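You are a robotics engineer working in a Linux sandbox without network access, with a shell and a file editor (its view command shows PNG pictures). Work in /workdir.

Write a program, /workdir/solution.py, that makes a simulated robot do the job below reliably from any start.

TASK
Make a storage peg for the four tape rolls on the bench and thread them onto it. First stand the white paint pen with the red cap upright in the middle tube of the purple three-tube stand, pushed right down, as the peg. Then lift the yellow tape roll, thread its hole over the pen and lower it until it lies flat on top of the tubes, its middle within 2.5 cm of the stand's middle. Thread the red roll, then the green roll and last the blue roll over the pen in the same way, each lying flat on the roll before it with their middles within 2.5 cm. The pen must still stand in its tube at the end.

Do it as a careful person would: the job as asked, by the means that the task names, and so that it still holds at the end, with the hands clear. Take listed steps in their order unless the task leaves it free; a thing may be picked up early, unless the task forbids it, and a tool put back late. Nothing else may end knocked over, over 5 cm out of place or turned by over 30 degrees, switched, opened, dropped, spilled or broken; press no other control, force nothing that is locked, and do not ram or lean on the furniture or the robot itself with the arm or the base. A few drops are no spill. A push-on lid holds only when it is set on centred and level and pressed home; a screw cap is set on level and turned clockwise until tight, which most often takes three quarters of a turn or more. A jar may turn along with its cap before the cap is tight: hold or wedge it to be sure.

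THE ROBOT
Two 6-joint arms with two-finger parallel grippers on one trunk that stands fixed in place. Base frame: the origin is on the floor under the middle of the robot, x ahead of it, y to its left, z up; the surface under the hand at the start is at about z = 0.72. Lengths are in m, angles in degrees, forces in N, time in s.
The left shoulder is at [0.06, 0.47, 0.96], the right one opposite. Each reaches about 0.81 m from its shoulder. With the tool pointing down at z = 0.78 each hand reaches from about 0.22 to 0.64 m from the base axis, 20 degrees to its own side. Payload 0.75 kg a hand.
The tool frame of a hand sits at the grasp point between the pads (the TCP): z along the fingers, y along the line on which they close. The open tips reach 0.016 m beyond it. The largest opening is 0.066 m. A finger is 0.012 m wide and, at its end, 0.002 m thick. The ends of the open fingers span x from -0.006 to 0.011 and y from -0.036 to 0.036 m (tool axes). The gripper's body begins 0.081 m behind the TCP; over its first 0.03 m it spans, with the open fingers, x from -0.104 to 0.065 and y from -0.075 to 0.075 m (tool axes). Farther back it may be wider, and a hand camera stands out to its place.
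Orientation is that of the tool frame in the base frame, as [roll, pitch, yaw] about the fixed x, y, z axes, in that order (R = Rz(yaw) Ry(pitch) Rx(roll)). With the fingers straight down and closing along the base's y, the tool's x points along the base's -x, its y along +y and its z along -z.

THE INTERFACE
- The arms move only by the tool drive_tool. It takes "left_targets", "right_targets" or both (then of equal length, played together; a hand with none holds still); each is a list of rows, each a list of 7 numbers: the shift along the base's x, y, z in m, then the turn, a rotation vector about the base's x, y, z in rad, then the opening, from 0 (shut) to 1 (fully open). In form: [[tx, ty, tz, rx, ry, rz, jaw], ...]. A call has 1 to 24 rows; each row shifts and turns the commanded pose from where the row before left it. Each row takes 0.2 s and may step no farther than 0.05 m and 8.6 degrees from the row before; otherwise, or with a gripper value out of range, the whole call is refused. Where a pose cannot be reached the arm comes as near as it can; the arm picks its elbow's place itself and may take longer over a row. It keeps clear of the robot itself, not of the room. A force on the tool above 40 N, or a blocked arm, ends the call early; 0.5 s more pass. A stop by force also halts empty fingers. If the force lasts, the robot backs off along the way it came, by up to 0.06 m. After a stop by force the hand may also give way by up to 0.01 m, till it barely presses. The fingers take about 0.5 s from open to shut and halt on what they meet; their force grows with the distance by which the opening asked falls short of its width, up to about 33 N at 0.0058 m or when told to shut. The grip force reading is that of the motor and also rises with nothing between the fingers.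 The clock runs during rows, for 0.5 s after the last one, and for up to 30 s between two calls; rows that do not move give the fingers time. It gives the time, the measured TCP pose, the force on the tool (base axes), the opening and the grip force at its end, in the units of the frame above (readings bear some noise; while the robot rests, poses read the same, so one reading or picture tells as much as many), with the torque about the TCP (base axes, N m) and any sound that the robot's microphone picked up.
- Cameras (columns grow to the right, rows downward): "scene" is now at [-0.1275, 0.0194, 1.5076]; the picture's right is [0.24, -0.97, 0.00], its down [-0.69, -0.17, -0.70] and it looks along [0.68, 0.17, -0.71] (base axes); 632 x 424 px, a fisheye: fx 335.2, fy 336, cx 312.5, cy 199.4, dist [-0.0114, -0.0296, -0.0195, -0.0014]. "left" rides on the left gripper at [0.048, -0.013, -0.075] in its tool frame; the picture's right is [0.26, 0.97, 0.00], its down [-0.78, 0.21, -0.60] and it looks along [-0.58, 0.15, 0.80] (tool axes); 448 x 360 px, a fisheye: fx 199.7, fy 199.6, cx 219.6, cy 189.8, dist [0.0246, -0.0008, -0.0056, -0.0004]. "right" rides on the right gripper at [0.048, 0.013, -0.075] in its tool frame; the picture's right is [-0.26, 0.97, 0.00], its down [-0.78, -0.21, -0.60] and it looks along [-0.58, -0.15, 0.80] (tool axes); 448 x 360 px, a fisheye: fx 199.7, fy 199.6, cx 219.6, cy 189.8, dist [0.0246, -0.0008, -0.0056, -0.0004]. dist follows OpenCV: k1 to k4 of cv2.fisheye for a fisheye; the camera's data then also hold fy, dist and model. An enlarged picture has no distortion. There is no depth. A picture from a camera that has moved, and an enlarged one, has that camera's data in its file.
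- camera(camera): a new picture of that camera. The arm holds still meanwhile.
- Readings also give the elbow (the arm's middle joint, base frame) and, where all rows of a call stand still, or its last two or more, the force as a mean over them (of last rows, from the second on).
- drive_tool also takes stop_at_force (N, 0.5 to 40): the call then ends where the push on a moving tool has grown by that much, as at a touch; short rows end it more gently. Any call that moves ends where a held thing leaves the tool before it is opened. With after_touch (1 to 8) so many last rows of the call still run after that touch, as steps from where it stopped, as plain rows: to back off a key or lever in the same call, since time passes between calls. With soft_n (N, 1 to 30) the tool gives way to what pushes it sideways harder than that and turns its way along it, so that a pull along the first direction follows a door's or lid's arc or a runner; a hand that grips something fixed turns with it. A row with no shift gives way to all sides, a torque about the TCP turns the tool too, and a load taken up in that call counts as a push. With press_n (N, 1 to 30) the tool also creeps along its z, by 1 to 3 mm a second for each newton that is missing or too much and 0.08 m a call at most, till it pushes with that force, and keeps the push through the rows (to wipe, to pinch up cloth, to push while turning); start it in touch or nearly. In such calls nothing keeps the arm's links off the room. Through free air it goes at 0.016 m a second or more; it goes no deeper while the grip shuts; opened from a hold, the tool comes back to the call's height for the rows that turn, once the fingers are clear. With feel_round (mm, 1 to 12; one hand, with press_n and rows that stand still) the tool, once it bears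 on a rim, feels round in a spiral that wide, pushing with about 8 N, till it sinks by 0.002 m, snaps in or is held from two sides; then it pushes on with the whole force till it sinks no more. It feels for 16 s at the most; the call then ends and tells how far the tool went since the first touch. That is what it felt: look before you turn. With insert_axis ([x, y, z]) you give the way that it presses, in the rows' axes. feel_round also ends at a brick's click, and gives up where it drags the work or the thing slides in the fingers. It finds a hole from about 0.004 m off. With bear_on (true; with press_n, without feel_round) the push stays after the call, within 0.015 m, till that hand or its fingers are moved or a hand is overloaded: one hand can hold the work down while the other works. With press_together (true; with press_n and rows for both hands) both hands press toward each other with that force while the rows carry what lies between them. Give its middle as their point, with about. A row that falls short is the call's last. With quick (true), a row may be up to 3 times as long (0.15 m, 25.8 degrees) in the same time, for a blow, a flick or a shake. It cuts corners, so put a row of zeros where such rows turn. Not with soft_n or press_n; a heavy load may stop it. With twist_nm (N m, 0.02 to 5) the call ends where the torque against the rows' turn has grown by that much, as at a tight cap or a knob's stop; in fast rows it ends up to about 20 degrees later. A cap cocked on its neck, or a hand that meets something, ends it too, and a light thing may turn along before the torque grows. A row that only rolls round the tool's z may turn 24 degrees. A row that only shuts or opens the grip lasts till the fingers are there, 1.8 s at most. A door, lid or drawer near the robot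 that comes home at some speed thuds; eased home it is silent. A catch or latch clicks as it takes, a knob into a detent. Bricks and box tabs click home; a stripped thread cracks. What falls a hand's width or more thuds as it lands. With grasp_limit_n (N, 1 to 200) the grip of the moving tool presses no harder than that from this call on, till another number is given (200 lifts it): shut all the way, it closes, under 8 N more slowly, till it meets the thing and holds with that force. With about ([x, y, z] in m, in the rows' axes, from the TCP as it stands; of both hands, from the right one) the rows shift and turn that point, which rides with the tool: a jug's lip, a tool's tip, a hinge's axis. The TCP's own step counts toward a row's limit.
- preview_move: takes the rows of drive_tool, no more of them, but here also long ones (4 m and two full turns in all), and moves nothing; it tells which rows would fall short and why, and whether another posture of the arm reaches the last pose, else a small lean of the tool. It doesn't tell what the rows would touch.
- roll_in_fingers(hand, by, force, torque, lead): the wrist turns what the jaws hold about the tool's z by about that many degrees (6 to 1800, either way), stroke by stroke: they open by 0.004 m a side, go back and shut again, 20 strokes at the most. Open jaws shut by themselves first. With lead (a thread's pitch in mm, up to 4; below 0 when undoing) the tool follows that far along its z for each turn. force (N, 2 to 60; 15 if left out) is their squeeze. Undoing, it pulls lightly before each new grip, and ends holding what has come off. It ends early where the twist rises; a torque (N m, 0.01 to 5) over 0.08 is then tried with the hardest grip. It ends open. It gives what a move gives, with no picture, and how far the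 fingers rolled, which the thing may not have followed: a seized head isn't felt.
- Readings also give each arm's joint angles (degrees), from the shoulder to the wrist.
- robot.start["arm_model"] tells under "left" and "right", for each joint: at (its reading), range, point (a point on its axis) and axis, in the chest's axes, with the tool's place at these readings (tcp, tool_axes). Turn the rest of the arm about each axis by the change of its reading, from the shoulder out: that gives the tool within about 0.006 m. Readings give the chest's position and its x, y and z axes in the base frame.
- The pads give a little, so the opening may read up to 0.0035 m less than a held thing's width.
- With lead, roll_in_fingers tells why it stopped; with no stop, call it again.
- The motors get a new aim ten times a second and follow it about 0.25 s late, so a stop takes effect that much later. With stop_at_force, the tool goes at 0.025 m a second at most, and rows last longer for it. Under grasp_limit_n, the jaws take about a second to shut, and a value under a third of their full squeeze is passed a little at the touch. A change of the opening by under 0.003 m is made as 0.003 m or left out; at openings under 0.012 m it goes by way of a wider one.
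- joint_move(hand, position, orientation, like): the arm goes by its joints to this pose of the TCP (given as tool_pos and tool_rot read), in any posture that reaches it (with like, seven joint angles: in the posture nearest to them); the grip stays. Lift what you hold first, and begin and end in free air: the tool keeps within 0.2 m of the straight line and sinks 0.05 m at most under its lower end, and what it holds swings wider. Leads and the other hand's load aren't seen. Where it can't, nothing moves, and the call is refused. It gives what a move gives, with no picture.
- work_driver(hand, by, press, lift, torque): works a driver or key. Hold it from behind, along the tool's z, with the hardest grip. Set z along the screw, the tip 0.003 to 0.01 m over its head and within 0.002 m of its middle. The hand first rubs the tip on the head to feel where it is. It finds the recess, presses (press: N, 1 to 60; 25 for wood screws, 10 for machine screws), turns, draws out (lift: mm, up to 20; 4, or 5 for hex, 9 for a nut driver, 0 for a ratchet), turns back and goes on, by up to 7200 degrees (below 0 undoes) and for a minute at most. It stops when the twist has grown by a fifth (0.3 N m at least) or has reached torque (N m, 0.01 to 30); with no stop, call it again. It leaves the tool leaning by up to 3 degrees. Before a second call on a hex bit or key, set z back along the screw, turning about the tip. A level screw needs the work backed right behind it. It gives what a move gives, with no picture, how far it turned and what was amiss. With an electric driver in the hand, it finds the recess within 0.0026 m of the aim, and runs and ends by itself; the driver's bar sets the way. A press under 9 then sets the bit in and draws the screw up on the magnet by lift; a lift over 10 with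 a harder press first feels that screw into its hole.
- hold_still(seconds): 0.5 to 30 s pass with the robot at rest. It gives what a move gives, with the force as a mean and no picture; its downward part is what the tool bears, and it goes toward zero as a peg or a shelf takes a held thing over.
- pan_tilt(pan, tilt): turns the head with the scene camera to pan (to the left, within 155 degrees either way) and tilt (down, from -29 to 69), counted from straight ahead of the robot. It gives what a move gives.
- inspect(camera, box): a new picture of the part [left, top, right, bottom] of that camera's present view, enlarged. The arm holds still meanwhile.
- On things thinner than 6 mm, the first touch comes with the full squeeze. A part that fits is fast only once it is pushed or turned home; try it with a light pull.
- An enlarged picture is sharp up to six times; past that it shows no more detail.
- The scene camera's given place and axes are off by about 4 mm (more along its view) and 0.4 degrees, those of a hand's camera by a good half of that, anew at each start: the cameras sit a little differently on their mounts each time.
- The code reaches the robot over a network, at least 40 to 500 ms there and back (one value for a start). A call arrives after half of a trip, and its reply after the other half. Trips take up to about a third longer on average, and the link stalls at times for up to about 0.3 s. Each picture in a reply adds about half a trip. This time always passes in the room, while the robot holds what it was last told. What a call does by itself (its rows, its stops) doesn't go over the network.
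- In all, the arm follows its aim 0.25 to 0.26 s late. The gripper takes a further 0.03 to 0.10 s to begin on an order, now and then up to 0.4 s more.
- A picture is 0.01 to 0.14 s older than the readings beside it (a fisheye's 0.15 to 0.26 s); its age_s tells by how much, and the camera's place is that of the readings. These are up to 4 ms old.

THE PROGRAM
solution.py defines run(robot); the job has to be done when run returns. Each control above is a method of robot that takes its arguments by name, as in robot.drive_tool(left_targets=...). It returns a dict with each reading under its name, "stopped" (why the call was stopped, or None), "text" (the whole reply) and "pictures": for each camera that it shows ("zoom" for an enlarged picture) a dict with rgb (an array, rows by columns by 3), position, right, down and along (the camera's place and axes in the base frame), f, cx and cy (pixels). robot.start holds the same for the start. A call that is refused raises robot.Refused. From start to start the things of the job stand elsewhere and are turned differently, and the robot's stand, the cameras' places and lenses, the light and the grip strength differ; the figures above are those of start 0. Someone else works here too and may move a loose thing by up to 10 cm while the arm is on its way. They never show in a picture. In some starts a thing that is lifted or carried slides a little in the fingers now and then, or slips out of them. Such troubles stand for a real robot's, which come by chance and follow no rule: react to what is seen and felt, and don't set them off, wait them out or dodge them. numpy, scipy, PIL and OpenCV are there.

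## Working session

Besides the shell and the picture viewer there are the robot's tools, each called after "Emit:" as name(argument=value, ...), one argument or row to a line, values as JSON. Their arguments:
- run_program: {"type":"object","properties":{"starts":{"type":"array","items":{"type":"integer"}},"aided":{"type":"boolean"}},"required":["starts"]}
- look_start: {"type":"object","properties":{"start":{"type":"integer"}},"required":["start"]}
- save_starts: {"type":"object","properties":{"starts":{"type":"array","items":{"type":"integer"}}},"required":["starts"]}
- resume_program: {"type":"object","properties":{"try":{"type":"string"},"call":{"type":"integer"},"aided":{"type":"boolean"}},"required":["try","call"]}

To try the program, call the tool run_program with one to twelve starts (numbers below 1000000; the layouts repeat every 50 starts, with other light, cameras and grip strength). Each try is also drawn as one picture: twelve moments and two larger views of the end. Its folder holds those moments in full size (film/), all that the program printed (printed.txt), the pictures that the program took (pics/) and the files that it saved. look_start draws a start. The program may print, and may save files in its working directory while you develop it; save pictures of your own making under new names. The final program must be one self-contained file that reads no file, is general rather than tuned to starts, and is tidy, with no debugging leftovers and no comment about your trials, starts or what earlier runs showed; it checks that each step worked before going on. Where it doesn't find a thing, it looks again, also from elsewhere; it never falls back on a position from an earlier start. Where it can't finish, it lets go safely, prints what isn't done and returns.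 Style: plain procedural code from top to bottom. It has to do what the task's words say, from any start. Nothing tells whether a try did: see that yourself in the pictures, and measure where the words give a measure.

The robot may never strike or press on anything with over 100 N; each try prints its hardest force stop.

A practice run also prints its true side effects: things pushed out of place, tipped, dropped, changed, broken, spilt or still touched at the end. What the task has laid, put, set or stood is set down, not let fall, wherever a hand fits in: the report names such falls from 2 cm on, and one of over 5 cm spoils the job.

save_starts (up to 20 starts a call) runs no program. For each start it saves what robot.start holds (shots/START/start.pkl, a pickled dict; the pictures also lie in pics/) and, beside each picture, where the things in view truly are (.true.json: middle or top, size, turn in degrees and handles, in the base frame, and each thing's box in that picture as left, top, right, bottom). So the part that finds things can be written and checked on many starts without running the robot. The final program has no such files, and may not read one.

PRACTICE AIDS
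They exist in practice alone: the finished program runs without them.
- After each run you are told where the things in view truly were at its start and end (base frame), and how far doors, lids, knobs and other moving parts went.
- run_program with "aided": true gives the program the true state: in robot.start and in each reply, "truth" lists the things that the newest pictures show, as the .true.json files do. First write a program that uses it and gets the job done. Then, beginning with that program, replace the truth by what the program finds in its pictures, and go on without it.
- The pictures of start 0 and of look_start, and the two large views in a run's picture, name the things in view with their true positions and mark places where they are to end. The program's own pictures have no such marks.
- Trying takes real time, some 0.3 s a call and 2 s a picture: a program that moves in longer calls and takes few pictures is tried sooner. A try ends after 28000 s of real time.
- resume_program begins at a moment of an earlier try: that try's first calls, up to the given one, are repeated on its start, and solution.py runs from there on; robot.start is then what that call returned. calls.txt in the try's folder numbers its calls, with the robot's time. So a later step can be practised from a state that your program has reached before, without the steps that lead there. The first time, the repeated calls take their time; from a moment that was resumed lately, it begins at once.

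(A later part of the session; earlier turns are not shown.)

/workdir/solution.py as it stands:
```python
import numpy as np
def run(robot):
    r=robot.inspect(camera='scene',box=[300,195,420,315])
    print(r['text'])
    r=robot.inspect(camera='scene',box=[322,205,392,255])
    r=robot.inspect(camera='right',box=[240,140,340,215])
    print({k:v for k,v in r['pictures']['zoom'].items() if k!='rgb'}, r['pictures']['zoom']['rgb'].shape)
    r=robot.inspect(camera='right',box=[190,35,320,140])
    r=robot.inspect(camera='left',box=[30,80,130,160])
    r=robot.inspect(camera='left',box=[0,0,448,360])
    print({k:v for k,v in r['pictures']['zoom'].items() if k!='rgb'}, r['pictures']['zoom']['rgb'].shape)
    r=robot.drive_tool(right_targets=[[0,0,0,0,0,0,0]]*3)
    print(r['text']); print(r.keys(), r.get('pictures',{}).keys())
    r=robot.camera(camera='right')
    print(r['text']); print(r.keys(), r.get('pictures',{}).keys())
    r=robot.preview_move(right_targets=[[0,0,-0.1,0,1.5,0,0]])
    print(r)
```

View /workdir/m.png

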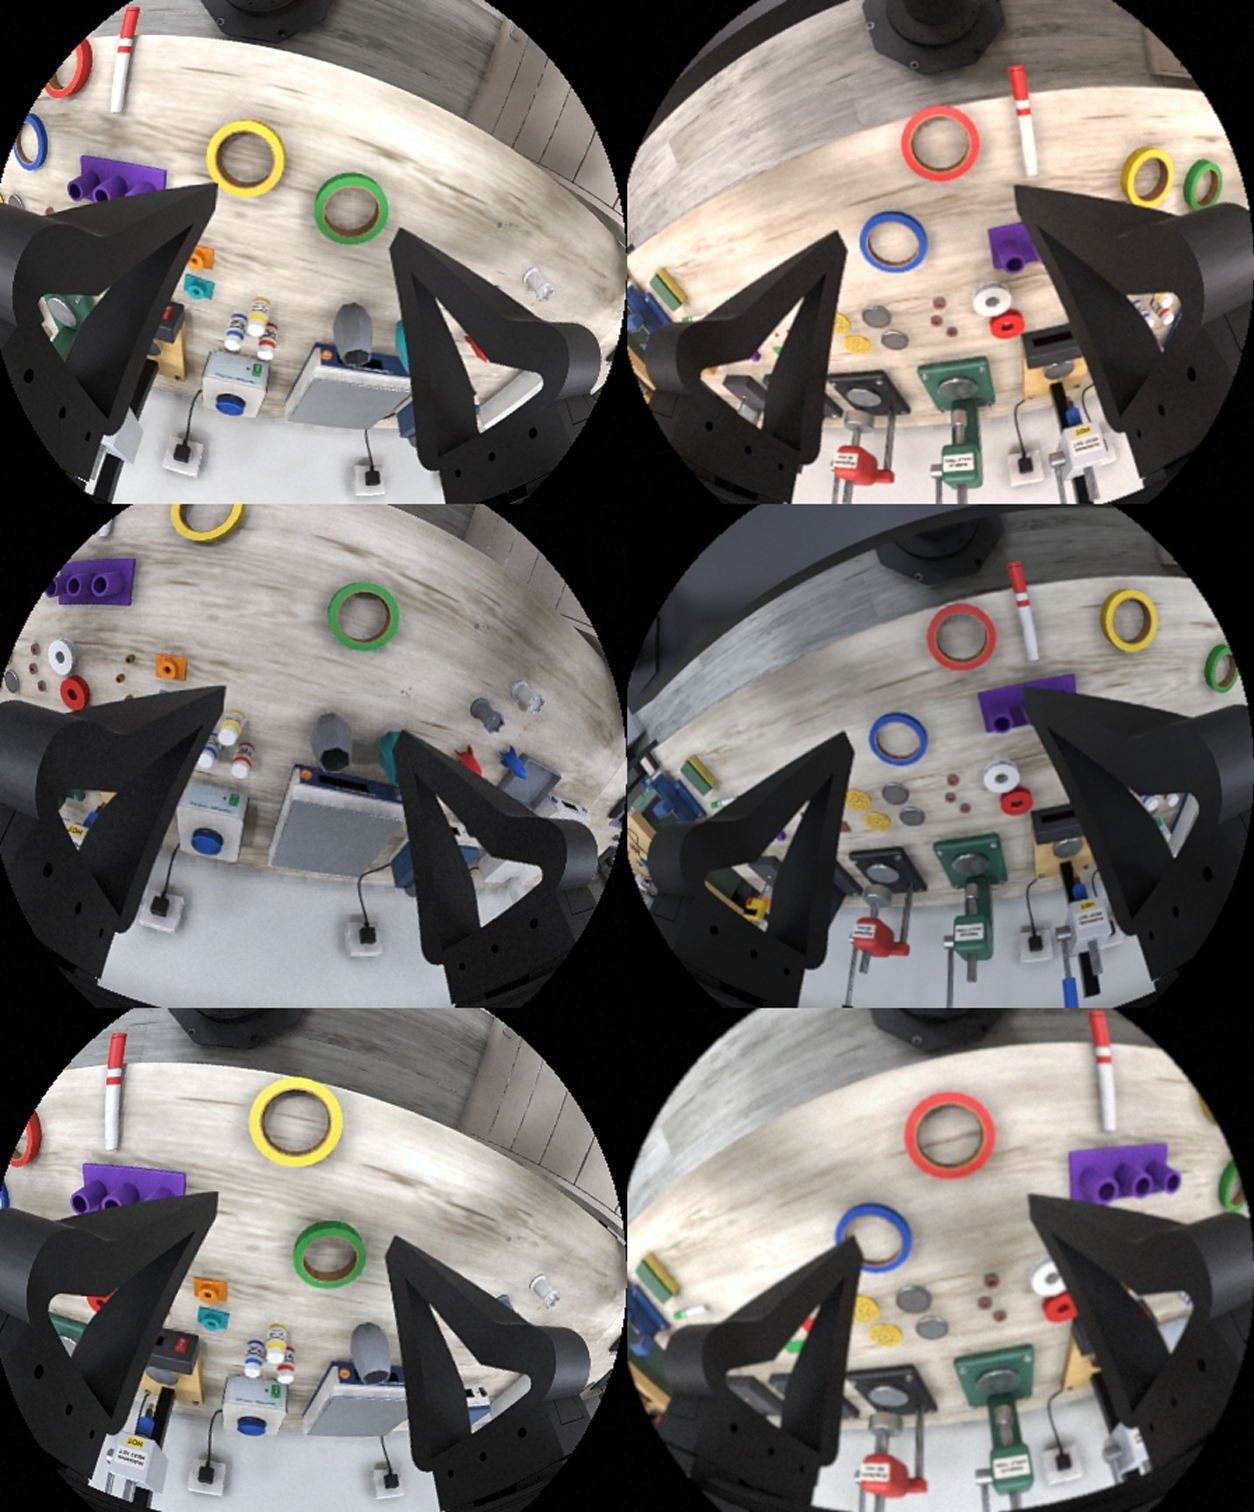

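Emit:
run_program(
  starts=[0],
  aided=true,
)

```text
start 0: the program ran to its end; ended at 4 s after 9 calls; force stops 0; side effects: none; picture: runs/003_start0/film.png
truly, at the start (base frame, m): paint pen middle [0.359, 0.03, 0.728], turned -90.0 degrees; paint pen stand middle well top [0.523, 0.036, 0.728], turned 90.0 degrees; tape roll middle [0.449, 0.213, 0.73], turned -5.0 degrees; assembly bench top [0.71, 0.0, 0.72], turned 0.0 degrees; tape roll middle [0.358, -0.074, 0.73], turned 88.0 degrees; tape roll middle [0.476, 0.35, 0.73], turned -88.0 degrees; masking tape middle [0.477, -0.171, 0.726], turned -6.0 degrees; paint pen cap middle [0.305, 0.03, 0.728], turned -90.0 degrees; paint pen stand middle [0.523, 0.036, 0.744], turned 90.0 degrees; paint pot cap middle [0.675, 0.275, 0.772], turned -92.0 degrees; printed mount middle [0.61, 0.165, 0.729], turned -88.0 degrees; printed vase middle [0.651, 0.421, 0.765], turned 20.0 degrees; paint pot middle [0.675, 0.275, 0.747], turned -92.0 degrees; idler wheel middle [0.612, -0.05, 0.729], turned -88.0 degrees; ball bearing middle [0.605, -0.135, 0.723], turned -92.0 degrees; printed mount middle [0.67, 0.17, 0.729], turned -95.0 degrees
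truly, at the end (base frame, m): paint pen middle [0.359, 0.03, 0.728], turned -90.0 degrees; paint pen stand middle well top [0.523, 0.036, 0.728], turned 90.0 degrees; tape roll middle [0.449, 0.213, 0.73], turned -5.0 degrees; assembly bench top [0.71, 0.0, 0.72], turned 0.0 degrees; tape roll middle [0.358, -0.074, 0.73], turned 88.0 degrees; tape roll middle [0.476, 0.35, 0.73], turned -88.0 degrees; masking tape middle [0.477, -0.171, 0.726], turned -6.0 degrees; paint pen cap middle [0.305, 0.03, 0.728], turned -90.0 degrees; paint pen stand middle [0.523, 0.036, 0.744], turned 90.0 degrees; paint pot cap middle [0.675, 0.275, 0.772], turned -92.0 degrees; printed mount middle [0.61, 0.165, 0.729], turned -88.0 degrees; printed vase middle [0.651, 0.421, 0.765], turned 20.0 degrees; paint pot middle [0.675, 0.275, 0.747], turned -92.0 degrees; idler wheel middle [0.612, -0.05, 0.729], turned -88.0 degrees; ball bearing middle [0.605, -0.135, 0.723], turned -92.0 degrees; printed mount middle [0.67, 0.17, 0.729], turned -95.0 degrees
 0.0, -30.0] degrees about the base axes)', 'right hand would fall short': 'row 1 (row 1: joint 5 at its end (1 is at the shoulder); short by 0.039 m and 34.0 degrees; no clear posture reaches the last pose from here; it does with the tool turned by [2.0, 0.0, -30.0] degrees about the base axes)', 'truth': [{'name': 'paint pen', 'centre': [0.359, 0.03, 0.728], 'size': [0.016, 0.016, 0.123], 'yaw': -90.0, 'tilt': 90, 'foot_top_z': [0.72, 0.736]}, {'name': 'paint pen stand middle well', 'top': [0.523, 0.036, 0.728], 'size': [0.022, 0.022], 'yaw': 90.0}, {'name': 'tape roll', 'centre': [0.449, 0.213, 0.73], 'size': [0.09, 0.09, 0.02], 'yaw': -5.0, 'tilt': 0, 'foot_top_z': [0.72, 0.74]}, {'name': 'assembly bench', 'top': [0.71, 0.0, 0.72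], 'size': [0.76, 2.06], 'yaw': 0.0}, {'name': 'tape roll', 'centre': [0.358, -0.074, 0.73], 'size': [0.09, 0.09, 0.02], 'yaw': 88.0, 'tilt': 0, 'foot_top_z': [0.72, 0.74]}, {'name': 'tape roll', 'centre': [0.476, 0.35, 0.73], 'size': [0.09, 0.09, 0.02], 'yaw': -88.0, 'tilt': 0, 'foot_top_z': [0.72, 0.74]}, {'name': 'masking tape', 'centre': [0.477, -0.171, 0.726], 'size': [0.096, 0.096, 0.012], 'yaw': -6.0, 'tilt': 0, 'foot_top_z': [0.72, 0.732]}, {'name': 'paint pen cap', 'centre': [0.305, 0.03, 0.728], 'size': [0.018, 0.018, 0.04], 'yaw': -90.0, 'tilt': 90, 'foot_top_z': [0.72, 0.737]}, {'name': 'paint pen stand', 'centre': [0.523, 0.036, 0.744], 'size': [0.15, 0.07, 0.048], 'yaw': 90.0, 'tilt': 0, 'foot_top_z': [0.72, 0.768]}, {'name': 'paint pot cap', 'centre': [0.675, 0.275, 0.772], 'size': [0.026, 0.026, 0.013], 'yaw': -92.0, 'tilt': 0, 'foot_top_z': [0.766, 0.779]}, {'name': 'printed mount', 'centre': [0.61, 0.165, 0.729], 'size': [0.05, 0.036, 0.018], 'yaw': -88.0, 'tilt': 0, 'foot_top_z': [0.72, 0.738]}, {'name': 'printed vase', 'centre': [0.651, 0.421, 0.765], 'size': [0.061, 0.062, 0.09], 'yaw': 20.0, 'tilt': 0, 'foot_top_z': [0.72, 0.81]}, {'name': 'paint pot', 'centre': [0.675, 0.275, 0.747], 'size': [0.03, 0.03, 0.055], 'yaw': -92.0, 'tilt': 0, 'foot_top_z': [0.72, 0.775]}, {'name': 'idler wheel', 'centre': [0.612, -0.05, 0.729], 'size': [0.056, 0.056, 0.018], 'yaw': -88.0, 'tilt': 0, 'foot_top_z': [0.72, 0.738]}, {'name': 'ball bearing', 'centre': [0.605, -0.135, 0.723], 'size': [0.022, 0.022, 0.007], 'yaw': -92.0, 'tilt': 0, 'foot_top_z': [0.72, 0.727]}, {'name': 'printed mount', 'centre': [0.67, 0.17, 0.729], 'size': [0.05, 0.036, 0.018], 'yaw': -95.0, 'tilt': 0, 'foot_top_z': [0.72, 0.738]}], 'pictures': {}}
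```

```bash
cd /workdir; ls -R runs/003_start0; cut -c1-400 runs/003_start0/printed.txt; cat runs/003_start0/calls.txt
```

```text
runs/003_start0:
calls.txt
film
film.png
pics
printed.txt
solution.py

runs/003_start0/film:
00_0s.png
01_0s.png
02_0s.png
03_0s.png
04_0s.png
05_0s.png
06_4s.png
07_4s.png
08_4s.png
09_4s.png
10_4s.png
11_4s.png

runs/003_start0/pics:
000_left.json
000_left.png
000_right.json
000_right.png
000_scene.json
000_scene.png
001_zoom.json
001_zoom.png
002_zoom.json
002_zoom.png
003_zoom.json
003_zoom.png
004_zoom.json
004_zoom.png
005_zoom.json
005_zoom.png
006_zoom.json
006_zoom.png
008_right.json
008_right.png
4.87 times; it has an f, cx and cy of its own
{'position': array([ 0.2981, -0.0633,  1.0659]), 'right': array([ 0.2565,  0.9665, -0.0119]), 'down': array([ 0.781 , -0.1999,  0.5917]), 'along': array([ 0.5695, -0.1611, -0.806 ]), 'f': 753.9, 'cx': -77.6, 'cy': 278.4, 'age_s': 0.197} (448, 448, 3)
{'position': array([0.354 , 0.2682, 1.0465]), 'right': array([-0.2543,  0.9671,  0.0049]), 'down': array([0.7793, 0.2019, 0.5931]), 'along': array([ 0.5727,  0.1547, -0.8051]), 'f': 104.5, 'cx': 223.8, 'cy': 223.8, 'age_s': 0.193} (448, 448, 3)
time_s: 3.4
left_tool_pos: [0.4013, 0.2803, 0.9707]
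left_tool_rot: [179.8, -0.3, 179.9]
left_contact_force: [5.1, -3.8, 2.4]
left_mean force: [5.54, -3.32, 2.9]
left_torque: [0.13, 0.3, -0.01]
left_gripper_width: 0.0659
left_gripper_force: 0.0
left_joint angles: [29.1, 8.3, 0.0, 96.8, 0.0, 75.4, 29.0]
left_elbow: [0.1492, 0.42, 1.248]
right_tool_pos: [0.3453, -0.0769, 0.9909]
right_tool_rot: [-179.4, -0.5, 180.0]
right_contact_force: [5.1, 6.9, 3.6]
right_mean force: [3.17, 4.75, 2.03]
right_torque: [-0.18, -0.03, 0.02]
right_gripper_width: 0.0
right_gripper_force: 26.2
right_joint angles: [54.0, 26.8, 0.0, 65.1, 0.1, 88.9, 53.9]
right_elbow: [0.1709, -0.318, 1.2011]
right joints allow a turn about the tool's z of: [120.0, -230.0]
chest position: [-0.0001, 0.0, 0.96]
chest axes: [[1.0, 0.0, 0.0], [0.0, 1.0, 0.0], [0.0, 0.0, 1.0]]
head pan, tilt: [13.7, 45.4]
dict_keys(['stopped', 'text', 'time_s', 'left_tool_pos', 'left_tool_rot', 'left_contact_force', 'left_mean force', 'left_torque', 'left_gripper_width', 'left_gripper_force', 'left_joint angles', 'left_elbow', 'right_tool_pos', 'right_tool_rot', 'right_contact_force', 'right_mean force', 'right_torque', 'right_gripper_width', 'right_gripper_force', 'right_joint angles', 'right_elbow', "right joints
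taken
dict_keys(['stopped', 'text', 'taken', 'truth', 'pictures']) dict_keys(['right'])
{'stopped': None, 'text': 'right hand would fall short: row 1 (row 1: joint 5 at its end (1 is at the shoulder); short by 0.039 m and 34.0 degrees; no clear posture reaches the last pose from here; it does with the tool turned by [2.0, 0.0, -30.0] degrees about the base axes)', 'right hand would fall short': 'row 1 (row 1: joint 5 at its end (1 is at the shoulder); short by 0.039 m and 34.0 degree
1 0.1 s inspect
2 0.4 s inspect
3 0.7 s inspect
4 1.0 s inspect
5 1.3 s inspect
6 1.6 s inspect
7 3.4 s drive_tool
8 3.6 s camera
9 4.0 s preview_move
```

```bash
cd /workdir; cat > mont.py <<'E'
import sys,cv2,numpy as np
def mont(files,out='m.png',cols=3,size=448):
    ims=[]
    for f in files:
        im=cv2.imread(f) if isinstance(f,str) else f
        s=size/max(im.shape[:2]); im=cv2.resize(im,None,fx=s,fy=s,interpolation=cv2.INTER_CUBIC if s>1 else cv2.INTER_AREA)
        if isinstance(f,str): cv2.putText(im,f.split('/')[-1][:-4],(3,14),0,0.5,(255,0,255),1)
        ims.append(im)
    H=max(i.shape[0] for i in ims); W=max(i.shape[1] for i in ims)
    ims=[cv2.copyMakeBorder(i,0,H-i.shape[0],0,W-i.shape[1],0) for i in ims]
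    while len(ims)%cols: ims.append(np.zeros_like(ims[0]))
    cv2.imwrite(out,np.vstack([np.hstack(ims[i:i+cols]) for i in range(0,len(ims),cols)]))
if __name__=='__main__':
    mont(sys.argv[3:],cols=int(sys.argv[1]),size=int(sys.argv[2]))
E
python3 mont.py 3 448 runs/003_start0/pics/00[1-5]_zoom.png runs/003_start0/pics/008_right.png; cat runs/003_start0/pics/00[1-2]_zoom.json
```

```text
{"position": [-0.1275, 0.0194, 1.5076], "right": [0.237, -0.9715, 0.0], "down": [-0.6913, -0.1686, -0.7027], "along": [0.6827, 0.1665, -0.7115], "f": 1631.6, "cx": 63.2, "cy": 22.1, "age_s": 0.216}{"position": [-0.1275, 0.0194, 1.5076], "right": [0.2369, -0.9715, 0.0], "down": [-0.6913, -0.1686, -0.7027], "along": [0.6827, 0.1665, -0.7115], "f": 2357.6, "cx": -5.4, "cy": 95.7, "age_s": 0.207}
```

View /workdir/m.png

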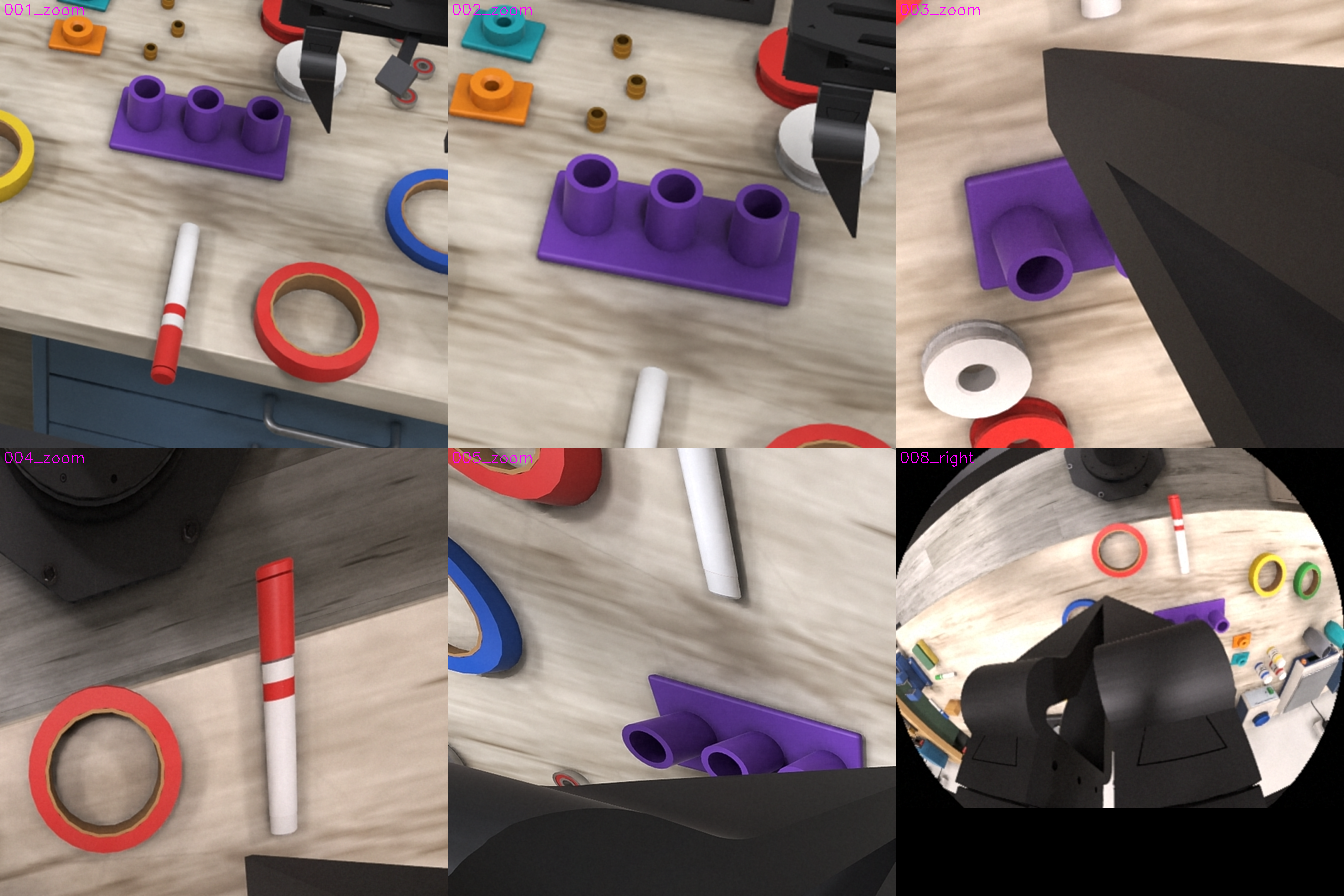

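View /workdir/runs/003_start0/film.png

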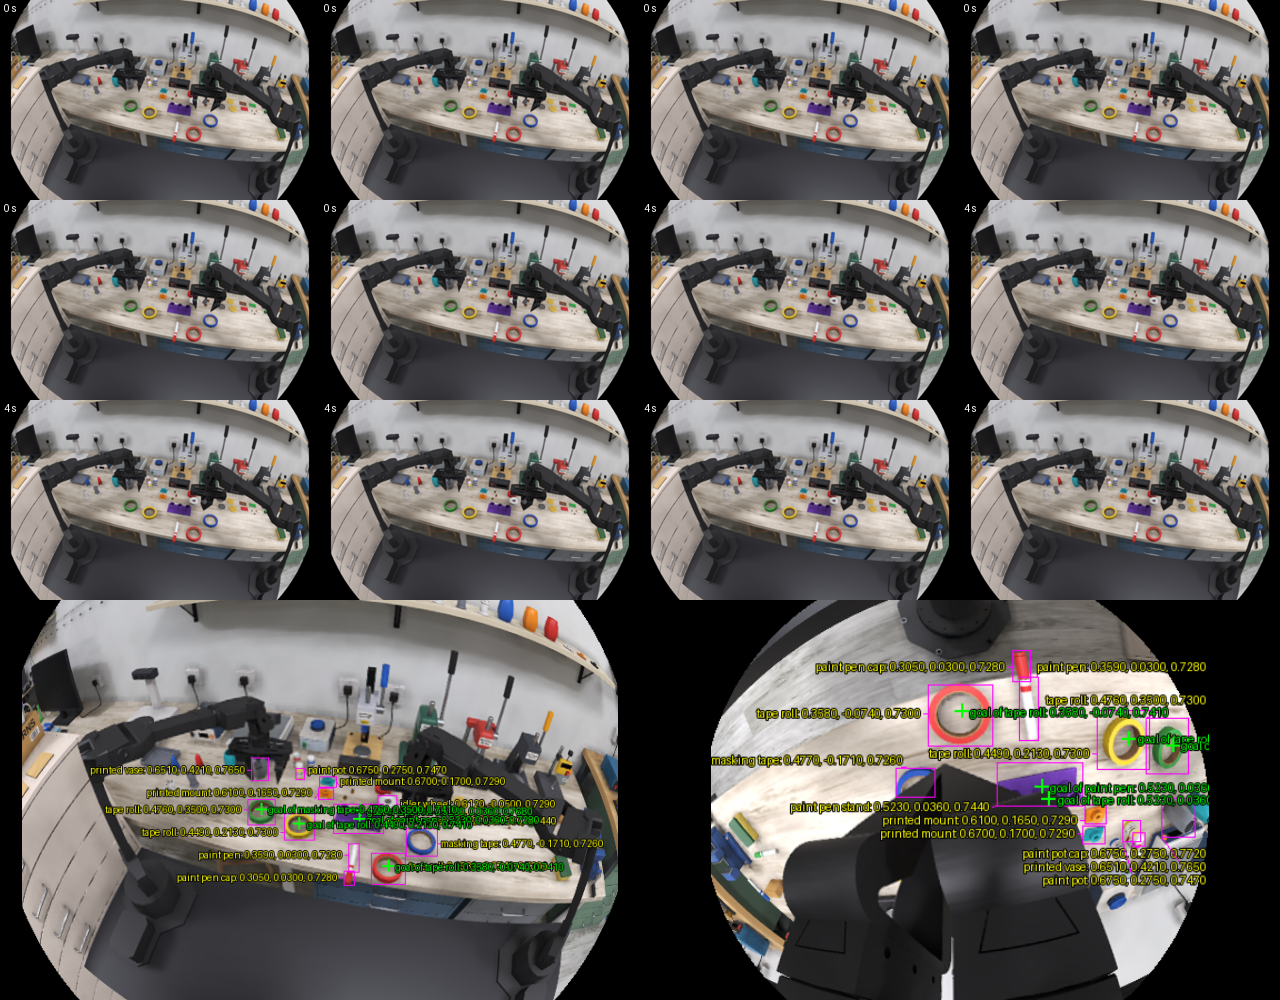

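```bash
cd /workdir; cat > kin.py <<'E'
import numpy as np, pickle
from scipy.spatial.transform import Rotation as Rot
from scipy.optimize import least_squares
def fk(m,q,full=False):
    R=np.eye(3); t=np.zeros(3); pts=[]
    for a,p,ax,qi in zip(m['at'],m['point'],m['axis'],q):
        ax=np.array(ax,float); p=np.array(p,float)
        pts.append(R@p+t+[0,0,.96])
        if not ax.any(): continue
        Ri=Rot.from_rotvec(ax/np.linalg.norm(ax)*np.radians(qi-a)).as_matrix()
        t=t+R@(p-Ri@p); R=R@Ri
    P=R@np.array(m['tcp'])+t+[0,0,.96]; O=R@np.array(m['tool_axes']).T
    return (P,O,pts) if full else (P,O)
def ik(m,P,O,q0):
    rg=np.array(m['range'],float); idx=[0,1,3,4,5,6]
    def f(x):
        q=np.zeros(7); q[idx]=x
        p,o=fk(m,q)
        return np.r_[p-P,0.2*Rot.from_matrix(o@O.T).as_rotvec()]
    s=least_squares(f,np.clip(np.array(q0,float)[idx],rg[idx,0]+.1,rg[idx,1]-.1),bounds=(rg[idx,0],rg[idx,1]))
    q=np.zeros(7); q[idx]=s.x
    return q,np.linalg.norm(s.fun)
def tool(az,lean,flip=False):
    a=np.radians(az); l=np.radians(lean)
    z=np.array([np.sin(l)*np.cos(a),np.sin(l)*np.sin(a),-np.cos(l)])
    y=np.array([-np.sin(a),np.cos(a),0.])*(-1 if flip else 1)
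    return np.c_[np.cross(y,z),y,z]
if __name__=='__main__':
    np.set_printoptions(precision=3,suppress=True,linewidth=200)
    for s in (0,1,2):
        d=pickle.load(open(f'shots/{s}/start.pkl','rb'))
        for h in ('left','right'):
            m=d['arm_model'][h]
            P,O,pts=fk(m,np.zeros(7),True)
            print(h,P,O.round(3).tolist(),np.array(pts).round(4).tolist())
    d=pickle.load(open(f'shots/0/start.pkl','rb'))
    for h in ('right','left'):
      m=d['arm_model'][h]
      for P in ([.345,.03,.735],[.245,-.02,.735],[.345,.08,.735],[.295,-.07,.735]):
        for flip in (0,1):
          for lean in (35,):
            sols={}
            for q5 in (-120,-60,0,60,120):
              for q6 in (-60,60):
                for q7 in (-120,0,120):
                    q,e=ik(m,np.array(P),tool(0,lean,flip),[60,30,0,60,q5,q6,q7])
                    if e<1e-3: sols[tuple(np.round(q/3))]=q
            print(h,P,flip,lean,[q.round(0).tolist() for q in sols.values()])
E
python3 kin.py
```

```text
left [0.12 0.47 1.76] [[1.0, 0.001, -0.001], [-0.001, 1.0, 0.0], [0.001, -0.0, 1.0]] [[0.06, 0.47, 0.912], [0.06, 0.47, 0.96], [0.06, 0.47, 0.96], [0.1196, 0.47, 1.26], [0.1196, 0.47, 1.46], [0.1196, 0.4701, 1.56], [0.1196, 0.47, 1.6648]]
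right [ 0.119 -0.47   1.76 ] [[1.0, -0.001, -0.001], [0.001, 1.0, 0.0], [0.001, -0.0, 1.0]] [[0.06, -0.47, 0.9119], [0.06, -0.47, 0.96], [0.06, -0.47, 0.96], [0.1196, -0.47, 1.26], [0.1195, -0.47, 1.46], [0.1195, -0.47, 1.56], [0.1195, -0.47, 1.6647]]
left [0.119 0.47  1.76 ] [[1.0, 0.001, -0.001], [-0.001, 1.0, 0.0], [0.001, -0.0, 1.0]] [[0.06, 0.47, 0.9119], [0.06, 0.47, 0.96], [0.06, 0.47, 0.96], [0.1195, 0.47, 1.26], [0.1196, 0.47, 1.46], [0.1195, 0.47, 1.56], [0.1195, 0.47, 1.6648]]
right [ 0.119 -0.47   1.76 ] [[1.0, -0.001, -0.001], [0.001, 1.0, 0.0], [0.001, -0.0, 1.0]] [[0.06, -0.47, 0.912], [0.06, -0.47, 0.96], [0.06, -0.47, 0.96], [0.1195, -0.47, 1.26], [0.1195, -0.47, 1.46], [0.1195, -0.47, 1.56], [0.1195, -0.47, 1.6648]]
left [0.119 0.47  1.76 ] [[1.0, 0.001, -0.001], [-0.001, 1.0, 0.0], [0.001, -0.0, 1.0]] [[0.06, 0.47, 0.9119], [0.06, 0.47, 0.96], [0.06, 0.47, 0.96], [0.1195, 0.4699, 1.26], [0.1195, 0.47, 1.4601], [0.1195, 0.47, 1.5601], [0.1195, 0.47, 1.6649]]
right [ 0.119 -0.47   1.76 ] [[1.0, -0.001, -0.001], [0.001, 1.0, -0.0], [0.001, 0.0, 1.0]] [[0.06, -0.47, 0.912], [0.06, -0.47, 0.96], [0.06, -0.47, 0.96], [0.1195, -0.47, 1.26], [0.1196, -0.47, 1.4601], [0.1196, -0.47, 1.56], [0.1196, -0.47, 1.6647]]
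right [0.345, 0.03, 0.735] 0 35 [[71.0, 57.0, 0.0, 68.0, -44.0, 51.0, 99.0], [71.0, 57.0, 0.0, 68.0, 136.0, -51.0, -81.0]]
right [0.345, 0.03, 0.735] 1 35 [[71.0, 57.0, 0.0, 69.0, -44.0, 51.0, -81.0], [71.0, 57.0, 0.0, 68.0, 136.0, -51.0, 99.0]]
right [0.245, -0.02, 0.735] 0 35 [[81.0, 46.0, 0.0, 93.0, -50.0, 48.0, 118.0], [81.0, 46.0, 0.0, 93.0, 130.0, -48.0, -62.0]]
right [0.245, -0.02, 0.735] 1 35 [[81.0, 46.0, 0.0, 93.0, -50.0, 48.0, -62.0], [81.0, 46.0, 0.0, 93.0, 130.0, -48.0, 118.0]]
right [0.345, 0.08, 0.735] 0 35 [[73.0, 68.0, 0.0, 45.0, -39.0, 61.0, 90.0], [73.0, 68.0, 0.0, 45.0, 141.0, -61.0, -90.0]]
right [0.345, 0.08, 0.735] 1 35 [[73.0, 68.0, 0.0, 46.0, -39.0, 61.0, -90.0], [73.0, 68.0, 0.0, 45.0, 141.0, -61.0, 90.0]]
right [0.295, -0.07, 0.735] 0 35 [[73.0, 42.0, 0.0, 103.0, -58.0, 40.0, 121.0], [73.0, 42.0, 0.0, 103.0, 122.0, -40.0, -59.0]]
right [0.295, -0.07, 0.735] 1 35 [[73.0, 42.0, 0.0, 103.0, -59.0, 40.0, -59.0], [73.0, 42.0, 0.0, 103.0, 121.0, -40.0, 121.0]]
left [0.345, 0.03, 0.735] 0 35 [[69.0, 48.0, 0.0, 88.0, -52.0, 43.0, 108.0], [69.0, 48.0, 0.0, 88.0, 128.0, -43.0, -72.0]]
left [0.345, 0.03, 0.735] 1 35 [[69.0, 48.0, 0.0, 88.0, -52.0, 43.0, -72.0], [69.0, 48.0, 0.0, 88.0, 128.0, -43.0, 108.0]]
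left [0.245, -0.02, 0.735] 0 35 [[82.0, 52.0, 0.0, 80.0, -46.0, 52.0, 112.0], [82.0, 52.0, 0.0, 80.0, 134.0, -52.0, -68.0]]
left [0.245, -0.02, 0.735] 1 35 [[82.0, 52.0, 0.0, 80.0, -46.0, 52.0, -68.0], [82.0, 52.0, 0.0, 80.0, 134.0, -52.0, 112.0]]
left [0.345, 0.08, 0.735] 0 35 [[66.0, 43.0, 0.0, 101.0, -60.0, 37.0, 116.0], [66.0, 43.0, 0.0, 101.0, 120.0, -37.0, -64.0]]
left [0.345, 0.08, 0.735] 1 35 [[66.0, 43.0, 0.0, 101.0, -60.0, 37.0, -64.0], [66.0, 43.0, 0.0, 101.0, 120.0, -37.0, 116.0]]
left [0.295, -0.07, 0.735] 0 35 [[77.0, 62.0, 0.0, 58.0, -41.0, 59.0, 99.0], [77.0, 62.0, 0.0, 58.0, 139.0, -59.0, -81.0]]
left [0.295, -0.07, 0.735] 1 35 [[77.0, 62.0, 0.0, 58.0, -41.0, 59.0, -81.0], [77.0, 62.0, 0.0, 58.0, 139.0, -59.0, 99.0]]
```

```bash
cd /workdir; cat > lib0.py <<'E'
import numpy as np, cv2, pickle
from scipy.spatial.transform import Rotation as Rot
np.set_printoptions(precision=4,suppress=True,linewidth=200)
CMD={}; LAST={}; LOG=[]
def tool(az,lean,flip=False):
    a=np.radians(az); l=np.radians(lean)
    z=np.array([np.sin(l)*np.cos(a),np.sin(l)*np.sin(a),-np.cos(l)])
    y=np.array([-np.sin(a),np.cos(a),0.])*(-1 if flip else 1)
    return np.c_[np.cross(y,z),y,z]
def pose(h):
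    return np.array(LAST[h+'_tool_pos']),Rot.from_euler('xyz',LAST[h+'_tool_rot'],degrees=True).as_matrix()
def init(robot):
    LAST.update(robot.start)
    for h in('left','right'):
        p,R=pose(h); CMD[h]=[p,R,1.0]
def rv(R): return Rot.from_matrix(R).as_rotvec()
def go(robot,h,p=None,R=None,jaw=None,step=0.03,astep=8,wait=0,tag='',**kw):
    p0,R0,j0=CMD[h]
    p=p0 if p is None else np.array(p,float); R=R0 if R is None else R; jaw=j0 if jaw is None else jaw
    d=p-p0; w=rv(R@R0.T)
    n=int(max(1,np.ceil(np.linalg.norm(d)/step),np.ceil(np.degrees(np.linalg.norm(w))/astep)))
    rows=[[*(d/n),*(w/n),jaw]]*n+[[0]*6+[jaw]]*wait
    for i in range(0,len(rows),24):
        r=robot.drive_tool(**{h+'_targets':[[float(v) for v in x] for x in rows[i:i+24]]},**kw); LAST.update(r)
        if r['stopped']: print('STOP',r['stopped']); break
    CMD[h]=[p,R,jaw]
    pp,RR=pose(h)
    print(f"{tag} t={r['time_s']} {h} cmd {p} err mm {np.round((pp-p)*1000,1)} deg {np.round(np.degrees(rv(RR@R.T)),1)} F {r[h+'_contact_force']} w {r[h+'_gripper_width']} gf {r[h+'_gripper_force']} q {r[h+'_joint angles']}")
    return r
def snap(robot,cam,box=None,tag=''):
    r=robot.camera(camera=cam) if box is None else robot.inspect(camera=cam,box=[int(round(b)) for b in box])
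    pic=r['pictures'][cam if box is None else 'zoom']
    if 'truth' in r: LAST['truth']=r['truth']
    LOG.append(dict(cam=cam,tag=tag,pic=pic,truth=r.get('truth'),read={k:v for k,v in LAST.items() if k.startswith(('left','right'))}))
    return pic
def save(): pickle.dump(LOG,open('log.pkl','wb'))
def truth(name,near=None):
    c=[t for t in LAST['truth'] if t['name']==name]
    return c
def project(pic,P):
    v=(np.atleast_2d(P)-pic['position'])@np.c_[pic['right'],pic['down'],pic['along']]
    if pic.get('model')=='fisheye':
        r=np.hypot(v[:,0],v[:,1]); th=np.arctan2(r,v[:,2]); k=pic['dist']
        td=th*(1+k[0]*th**2+k[1]*th**4+k[2]*th**6+k[3]*th**8)/np.maximum(r,1e-9)
        return np.c_[pic['cx']+pic['f']*td*v[:,0],pic['cy']+pic['fy']*td*v[:,1]]
    return np.c_[pic['cx']+pic['f']*v[:,0]/v[:,2],pic['cy']+pic['f']*v[:,1]/v[:,2]]
def zoom_at(robot,cam,P,rad,tag=''):
    pic=snap(robot,cam,tag=tag)
    u=project(pic,P)[0]; s=pic['f']*rad/np.linalg.norm(np.array(P)-pic['position'])
    H,W=pic['rgb'].shape[:2]
    return snap(robot,cam,[max(0,u[0]-s),max(0,u[1]-s),min(W,u[0]+s),min(H,u[1]+s)],tag)
E
cat > exp1.py <<'E'
def run(robot):
    init(robot)
    T=robot.start['truth']
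    st=np.array([t for t in T if t['name']=='paint pen stand'][0]['centre'])
    pen=np.array([t for t in T if t['name']=='paint pen'][0]['centre'])
    red=np.array([t for t in T if t['name']=='tape roll' and t['centre'][1]<0.05][0]['centre'])
    blue=np.array([t for t in T if t['name']=='masking tape'][0]['centre'])
    h='right'
    go(robot,'left',[0.3,0.45,1.0])
    def view(P,az,lean,dist,tag,rad):
        R=tool(az,lean)
        d=R@np.array([-0.27,-0.07,0.96])
        cam=P-d*dist
        go(robot,h,cam-R@np.array([0.048,0.013,-0.075]),R,tag=tag)
        zoom_at(robot,h,P,rad,tag)
    view(red,50,0,0.2,'red',0.065)
    view(blue,40,0,0.2,'blue',0.065)
    view(st,40,20,0.22,'stand',0.1)
    view(st,0,40,0.22,'stand',0.1)
    view(pen,0,10,0.22,'pen',0.1)
    view(red,50,40,0.2,'red',0.065)
    for ax in range(3):
        for sg in (1,1,1,1,-1,-1,-1,-1,-1,-1,1,1):
            d=np.zeros(3); d[ax]=0.002*sg
            go(robot,h,CMD[h][0]+d,tag='step')
    r=robot.hold_still(seconds=2); print(r['text'])
    zoom_at(robot,h,red,0.065,'red')
    save()
E
cat lib0.py exp1.py > solution.py
```

```text
(no output)
```

Emit:
run_program(
  starts=[0],
  aided=true,
)

```text
start 0: the program ran to its end; ended at 55 s after 58 calls; force stops 0; side effects: none; picture: runs/004_start0/film.png
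truly, at the start (base frame, m): paint pen middle [0.359, 0.03, 0.728], turned -90.0 degrees; paint pen stand middle well top [0.523, 0.036, 0.728], turned 90.0 degrees; tape roll middle [0.449, 0.213, 0.73], turned -5.0 degrees; assembly bench top [0.71, 0.0, 0.72], turned 0.0 degrees; tape roll middle [0.358, -0.074, 0.73], turned 88.0 degrees; tape roll middle [0.476, 0.35, 0.73], turned -88.0 degrees; masking tape middle [0.477, -0.171, 0.726], turned -6.0 degrees; paint pen cap middle [0.305, 0.03, 0.728], turned -90.0 degrees; paint pen stand middle [0.523, 0.036, 0.744], turned 90.0 degrees; paint pot cap middle [0.675, 0.275, 0.772], turned -92.0 degrees; printed mount middle [0.61, 0.165, 0.729], turned -88.0 degrees; printed vase middle [0.651, 0.421, 0.765], turned 20.0 degrees; paint pot middle [0.675, 0.275, 0.747], turned -92.0 degrees; idler wheel middle [0.612, -0.05, 0.729], turned -88.0 degrees; ball bearing middle [0.605, -0.135, 0.723], turned -92.0 degrees; printed mount middle [0.67, 0.17, 0.729], turned -95.0 degrees
truly, at the end (base frame, m): paint pen middle [0.359, 0.03, 0.728], turned -90.0 degrees; paint pen stand middle well top [0.523, 0.036, 0.728], turned 90.0 degrees; tape roll middle [0.449, 0.213, 0.73], turned -5.0 degrees; assembly bench top [0.71, 0.0, 0.72], turned 0.0 degrees; tape roll middle [0.358, -0.074, 0.73], turned 88.0 degrees; tape roll middle [0.476, 0.35, 0.73], turned -88.0 degrees; masking tape middle [0.477, -0.171, 0.726], turned -6.0 degrees; paint pen cap middle [0.305, 0.03, 0.728], turned -90.0 degrees; paint pen stand middle [0.523, 0.036, 0.744], turned 90.0 degrees; ball bearing middle [0.605, -0.135, 0.723], turned -92.0 degrees; idler wheel middle [0.612, -0.05, 0.729], turned -88.0 degrees; badge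 back middle [0.612, -0.25, 0.723], turned -88.0 degrees; badge front middle [0.612, -0.335, 0.723], turned -88.0 degrees; idler wheel middle [0.68, -0.03, 0.729], turned -95.0 degrees; badge back middle [0.68, -0.24, 0.723], turned -95.0 degrees; game turret middle [0.48, 0.71, 0.748], turned -88.0 degrees
eg [-2.2  4.4 -4.9] F [3.3, 6.0, -6.8] w 0.0659 gf 0.1 q [57.5, 15.9, 0.0, 129.7, -95.7, 5.9, 106.9]
step t=43.8 right cmd [ 0.3059 -0.1345  0.8238] err mm [-1.7 10.5 -0.1] deg [-2.2  4.4 -4.8] F [2.0, 6.9, -5.6] w 0.0659 gf 0.1 q [57.5, 15.6, 0.0, 129.7, -92.7, 5.8, 103.8]
step t=44.7 right cmd [ 0.3059 -0.1345  0.8218] err mm [-1.5 10.9  2.3] deg [-2.1  4.3 -4.9] F [-0.1, 2.1, -2.0] w 0.0659 gf 0.1 q [57.5, 15.6, 0.0, 129.7, -93.5, 5.8, 104.7]
step t=45.7 right cmd [ 0.3059 -0.1345  0.8198] err mm [-1.  12.1  5.4] deg [-1.6  4.2 -5. ] F [1.3, 0.1, -0.7] w 0.0659 gf 0.1 q [57.5, 15.5, 0.0, 129.6, -97.3, 5.8, 108.7]
step t=46.7 right cmd [ 0.3059 -0.1345  0.8178] err mm [-0.8 13.2  8. ] deg [-1.2  4.1 -4.9] F [0.1, -1.0, 0.9] w 0.0659 gf 0.0 q [57.5, 15.5, 0.0, 129.6, -100.5, 5.8, 112.0]
step t=47.6 right cmd [ 0.3059 -0.1345  0.8158] err mm [-0.5 14.3 10.9] deg [-1.   3.9 -4.9] F [-1.5, -3.3, 2.4] w 0.0659 gf 0.0 q [57.6, 15.5, 0.0, 129.6, -103.8, 5.8, 115.2]
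step t=48.5 right cmd [ 0.3059 -0.1345  0.8138] err mm [-0.  15.5 13.7] deg [-0.7  3.8 -4.7] F [-2.9, -3.6, 3.8] w 0.0659 gf 0.1 q [57.6, 15.5, 0.0, 129.6, -107.2, 5.8, 118.5]
step t=49.5 right cmd [ 0.3059 -0.1345  0.8118] err mm [-0.1 16.5 15.5] deg [-0.3  3.7 -4.7] F [-0.5, -2.3, 4.1] w 0.0659 gf 0.0 q [57.6, 15.7, 0.0, 129.6, -111.7, 5.8, 123.1]
step t=50.4 right cmd [ 0.3059 -0.1345  0.8138] err mm [-0.2 16.2 13. ] deg [-0.4  3.8 -4.7] F [1.7, -1.0, 0.4] w 0.0659 gf 0.1 q [57.6, 15.7, 0.0, 129.6, -111.4, 5.8, 122.8]
step t=51.3 right cmd [ 0.3059 -0.1345  0.8158] err mm [-0.6 14.5  9.9] deg [-1.1  3.8 -4.6] F [0.9, 2.0, -1.1] w 0.0659 gf 0.1 q [57.6, 15.7, 0.0, 129.6, -106.4, 5.8, 117.5]
time_s: 54.0
left_tool_pos: [0.3005, 0.4506, 1.0004]
left_tool_rot: [-180.0, -0.5, -179.9]
left_contact_force: [2.2, 0.2, -1.5]
left_mean force: [2.54, -0.32, -0.56]
left_torque: [-0.02, -0.01, 0.0]
left_gripper_width: 0.0659
left_gripper_force: 0.1
left_joint angles: [4.5, -20.8, 0.0, 122.6, 0.0, 78.7, 4.6]
left_elbow: [0.0089, 0.4742, 1.262]
right_tool_pos: [0.3053, -0.1202, 0.8256]
right_tool_rot: [177.3, 36.6, -136.4]
right_contact_force: [0.3, 1.2, -1.7]
right_mean force: [0.88, 1.25, -1.54]
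right_torque: [-0.03, -0.06, 0.0]
right_gripper_width: 0.0659
right_gripper_force: 0.0
right_joint angles: [57.6, 15.7, 0.0, 129.6, -105.9, 5.8, 117.1]
right_elbow: [0.1339, -0.3531, 1.2331]
chest position: [-0.0001, 0.0, 0.96]
chest axes: [[1.0, 0.0, 0.0], [0.0, 1.0, 0.0], [0.0, 0.0, 1.0]]
head pan, tilt: [13.7, 45.4]
```

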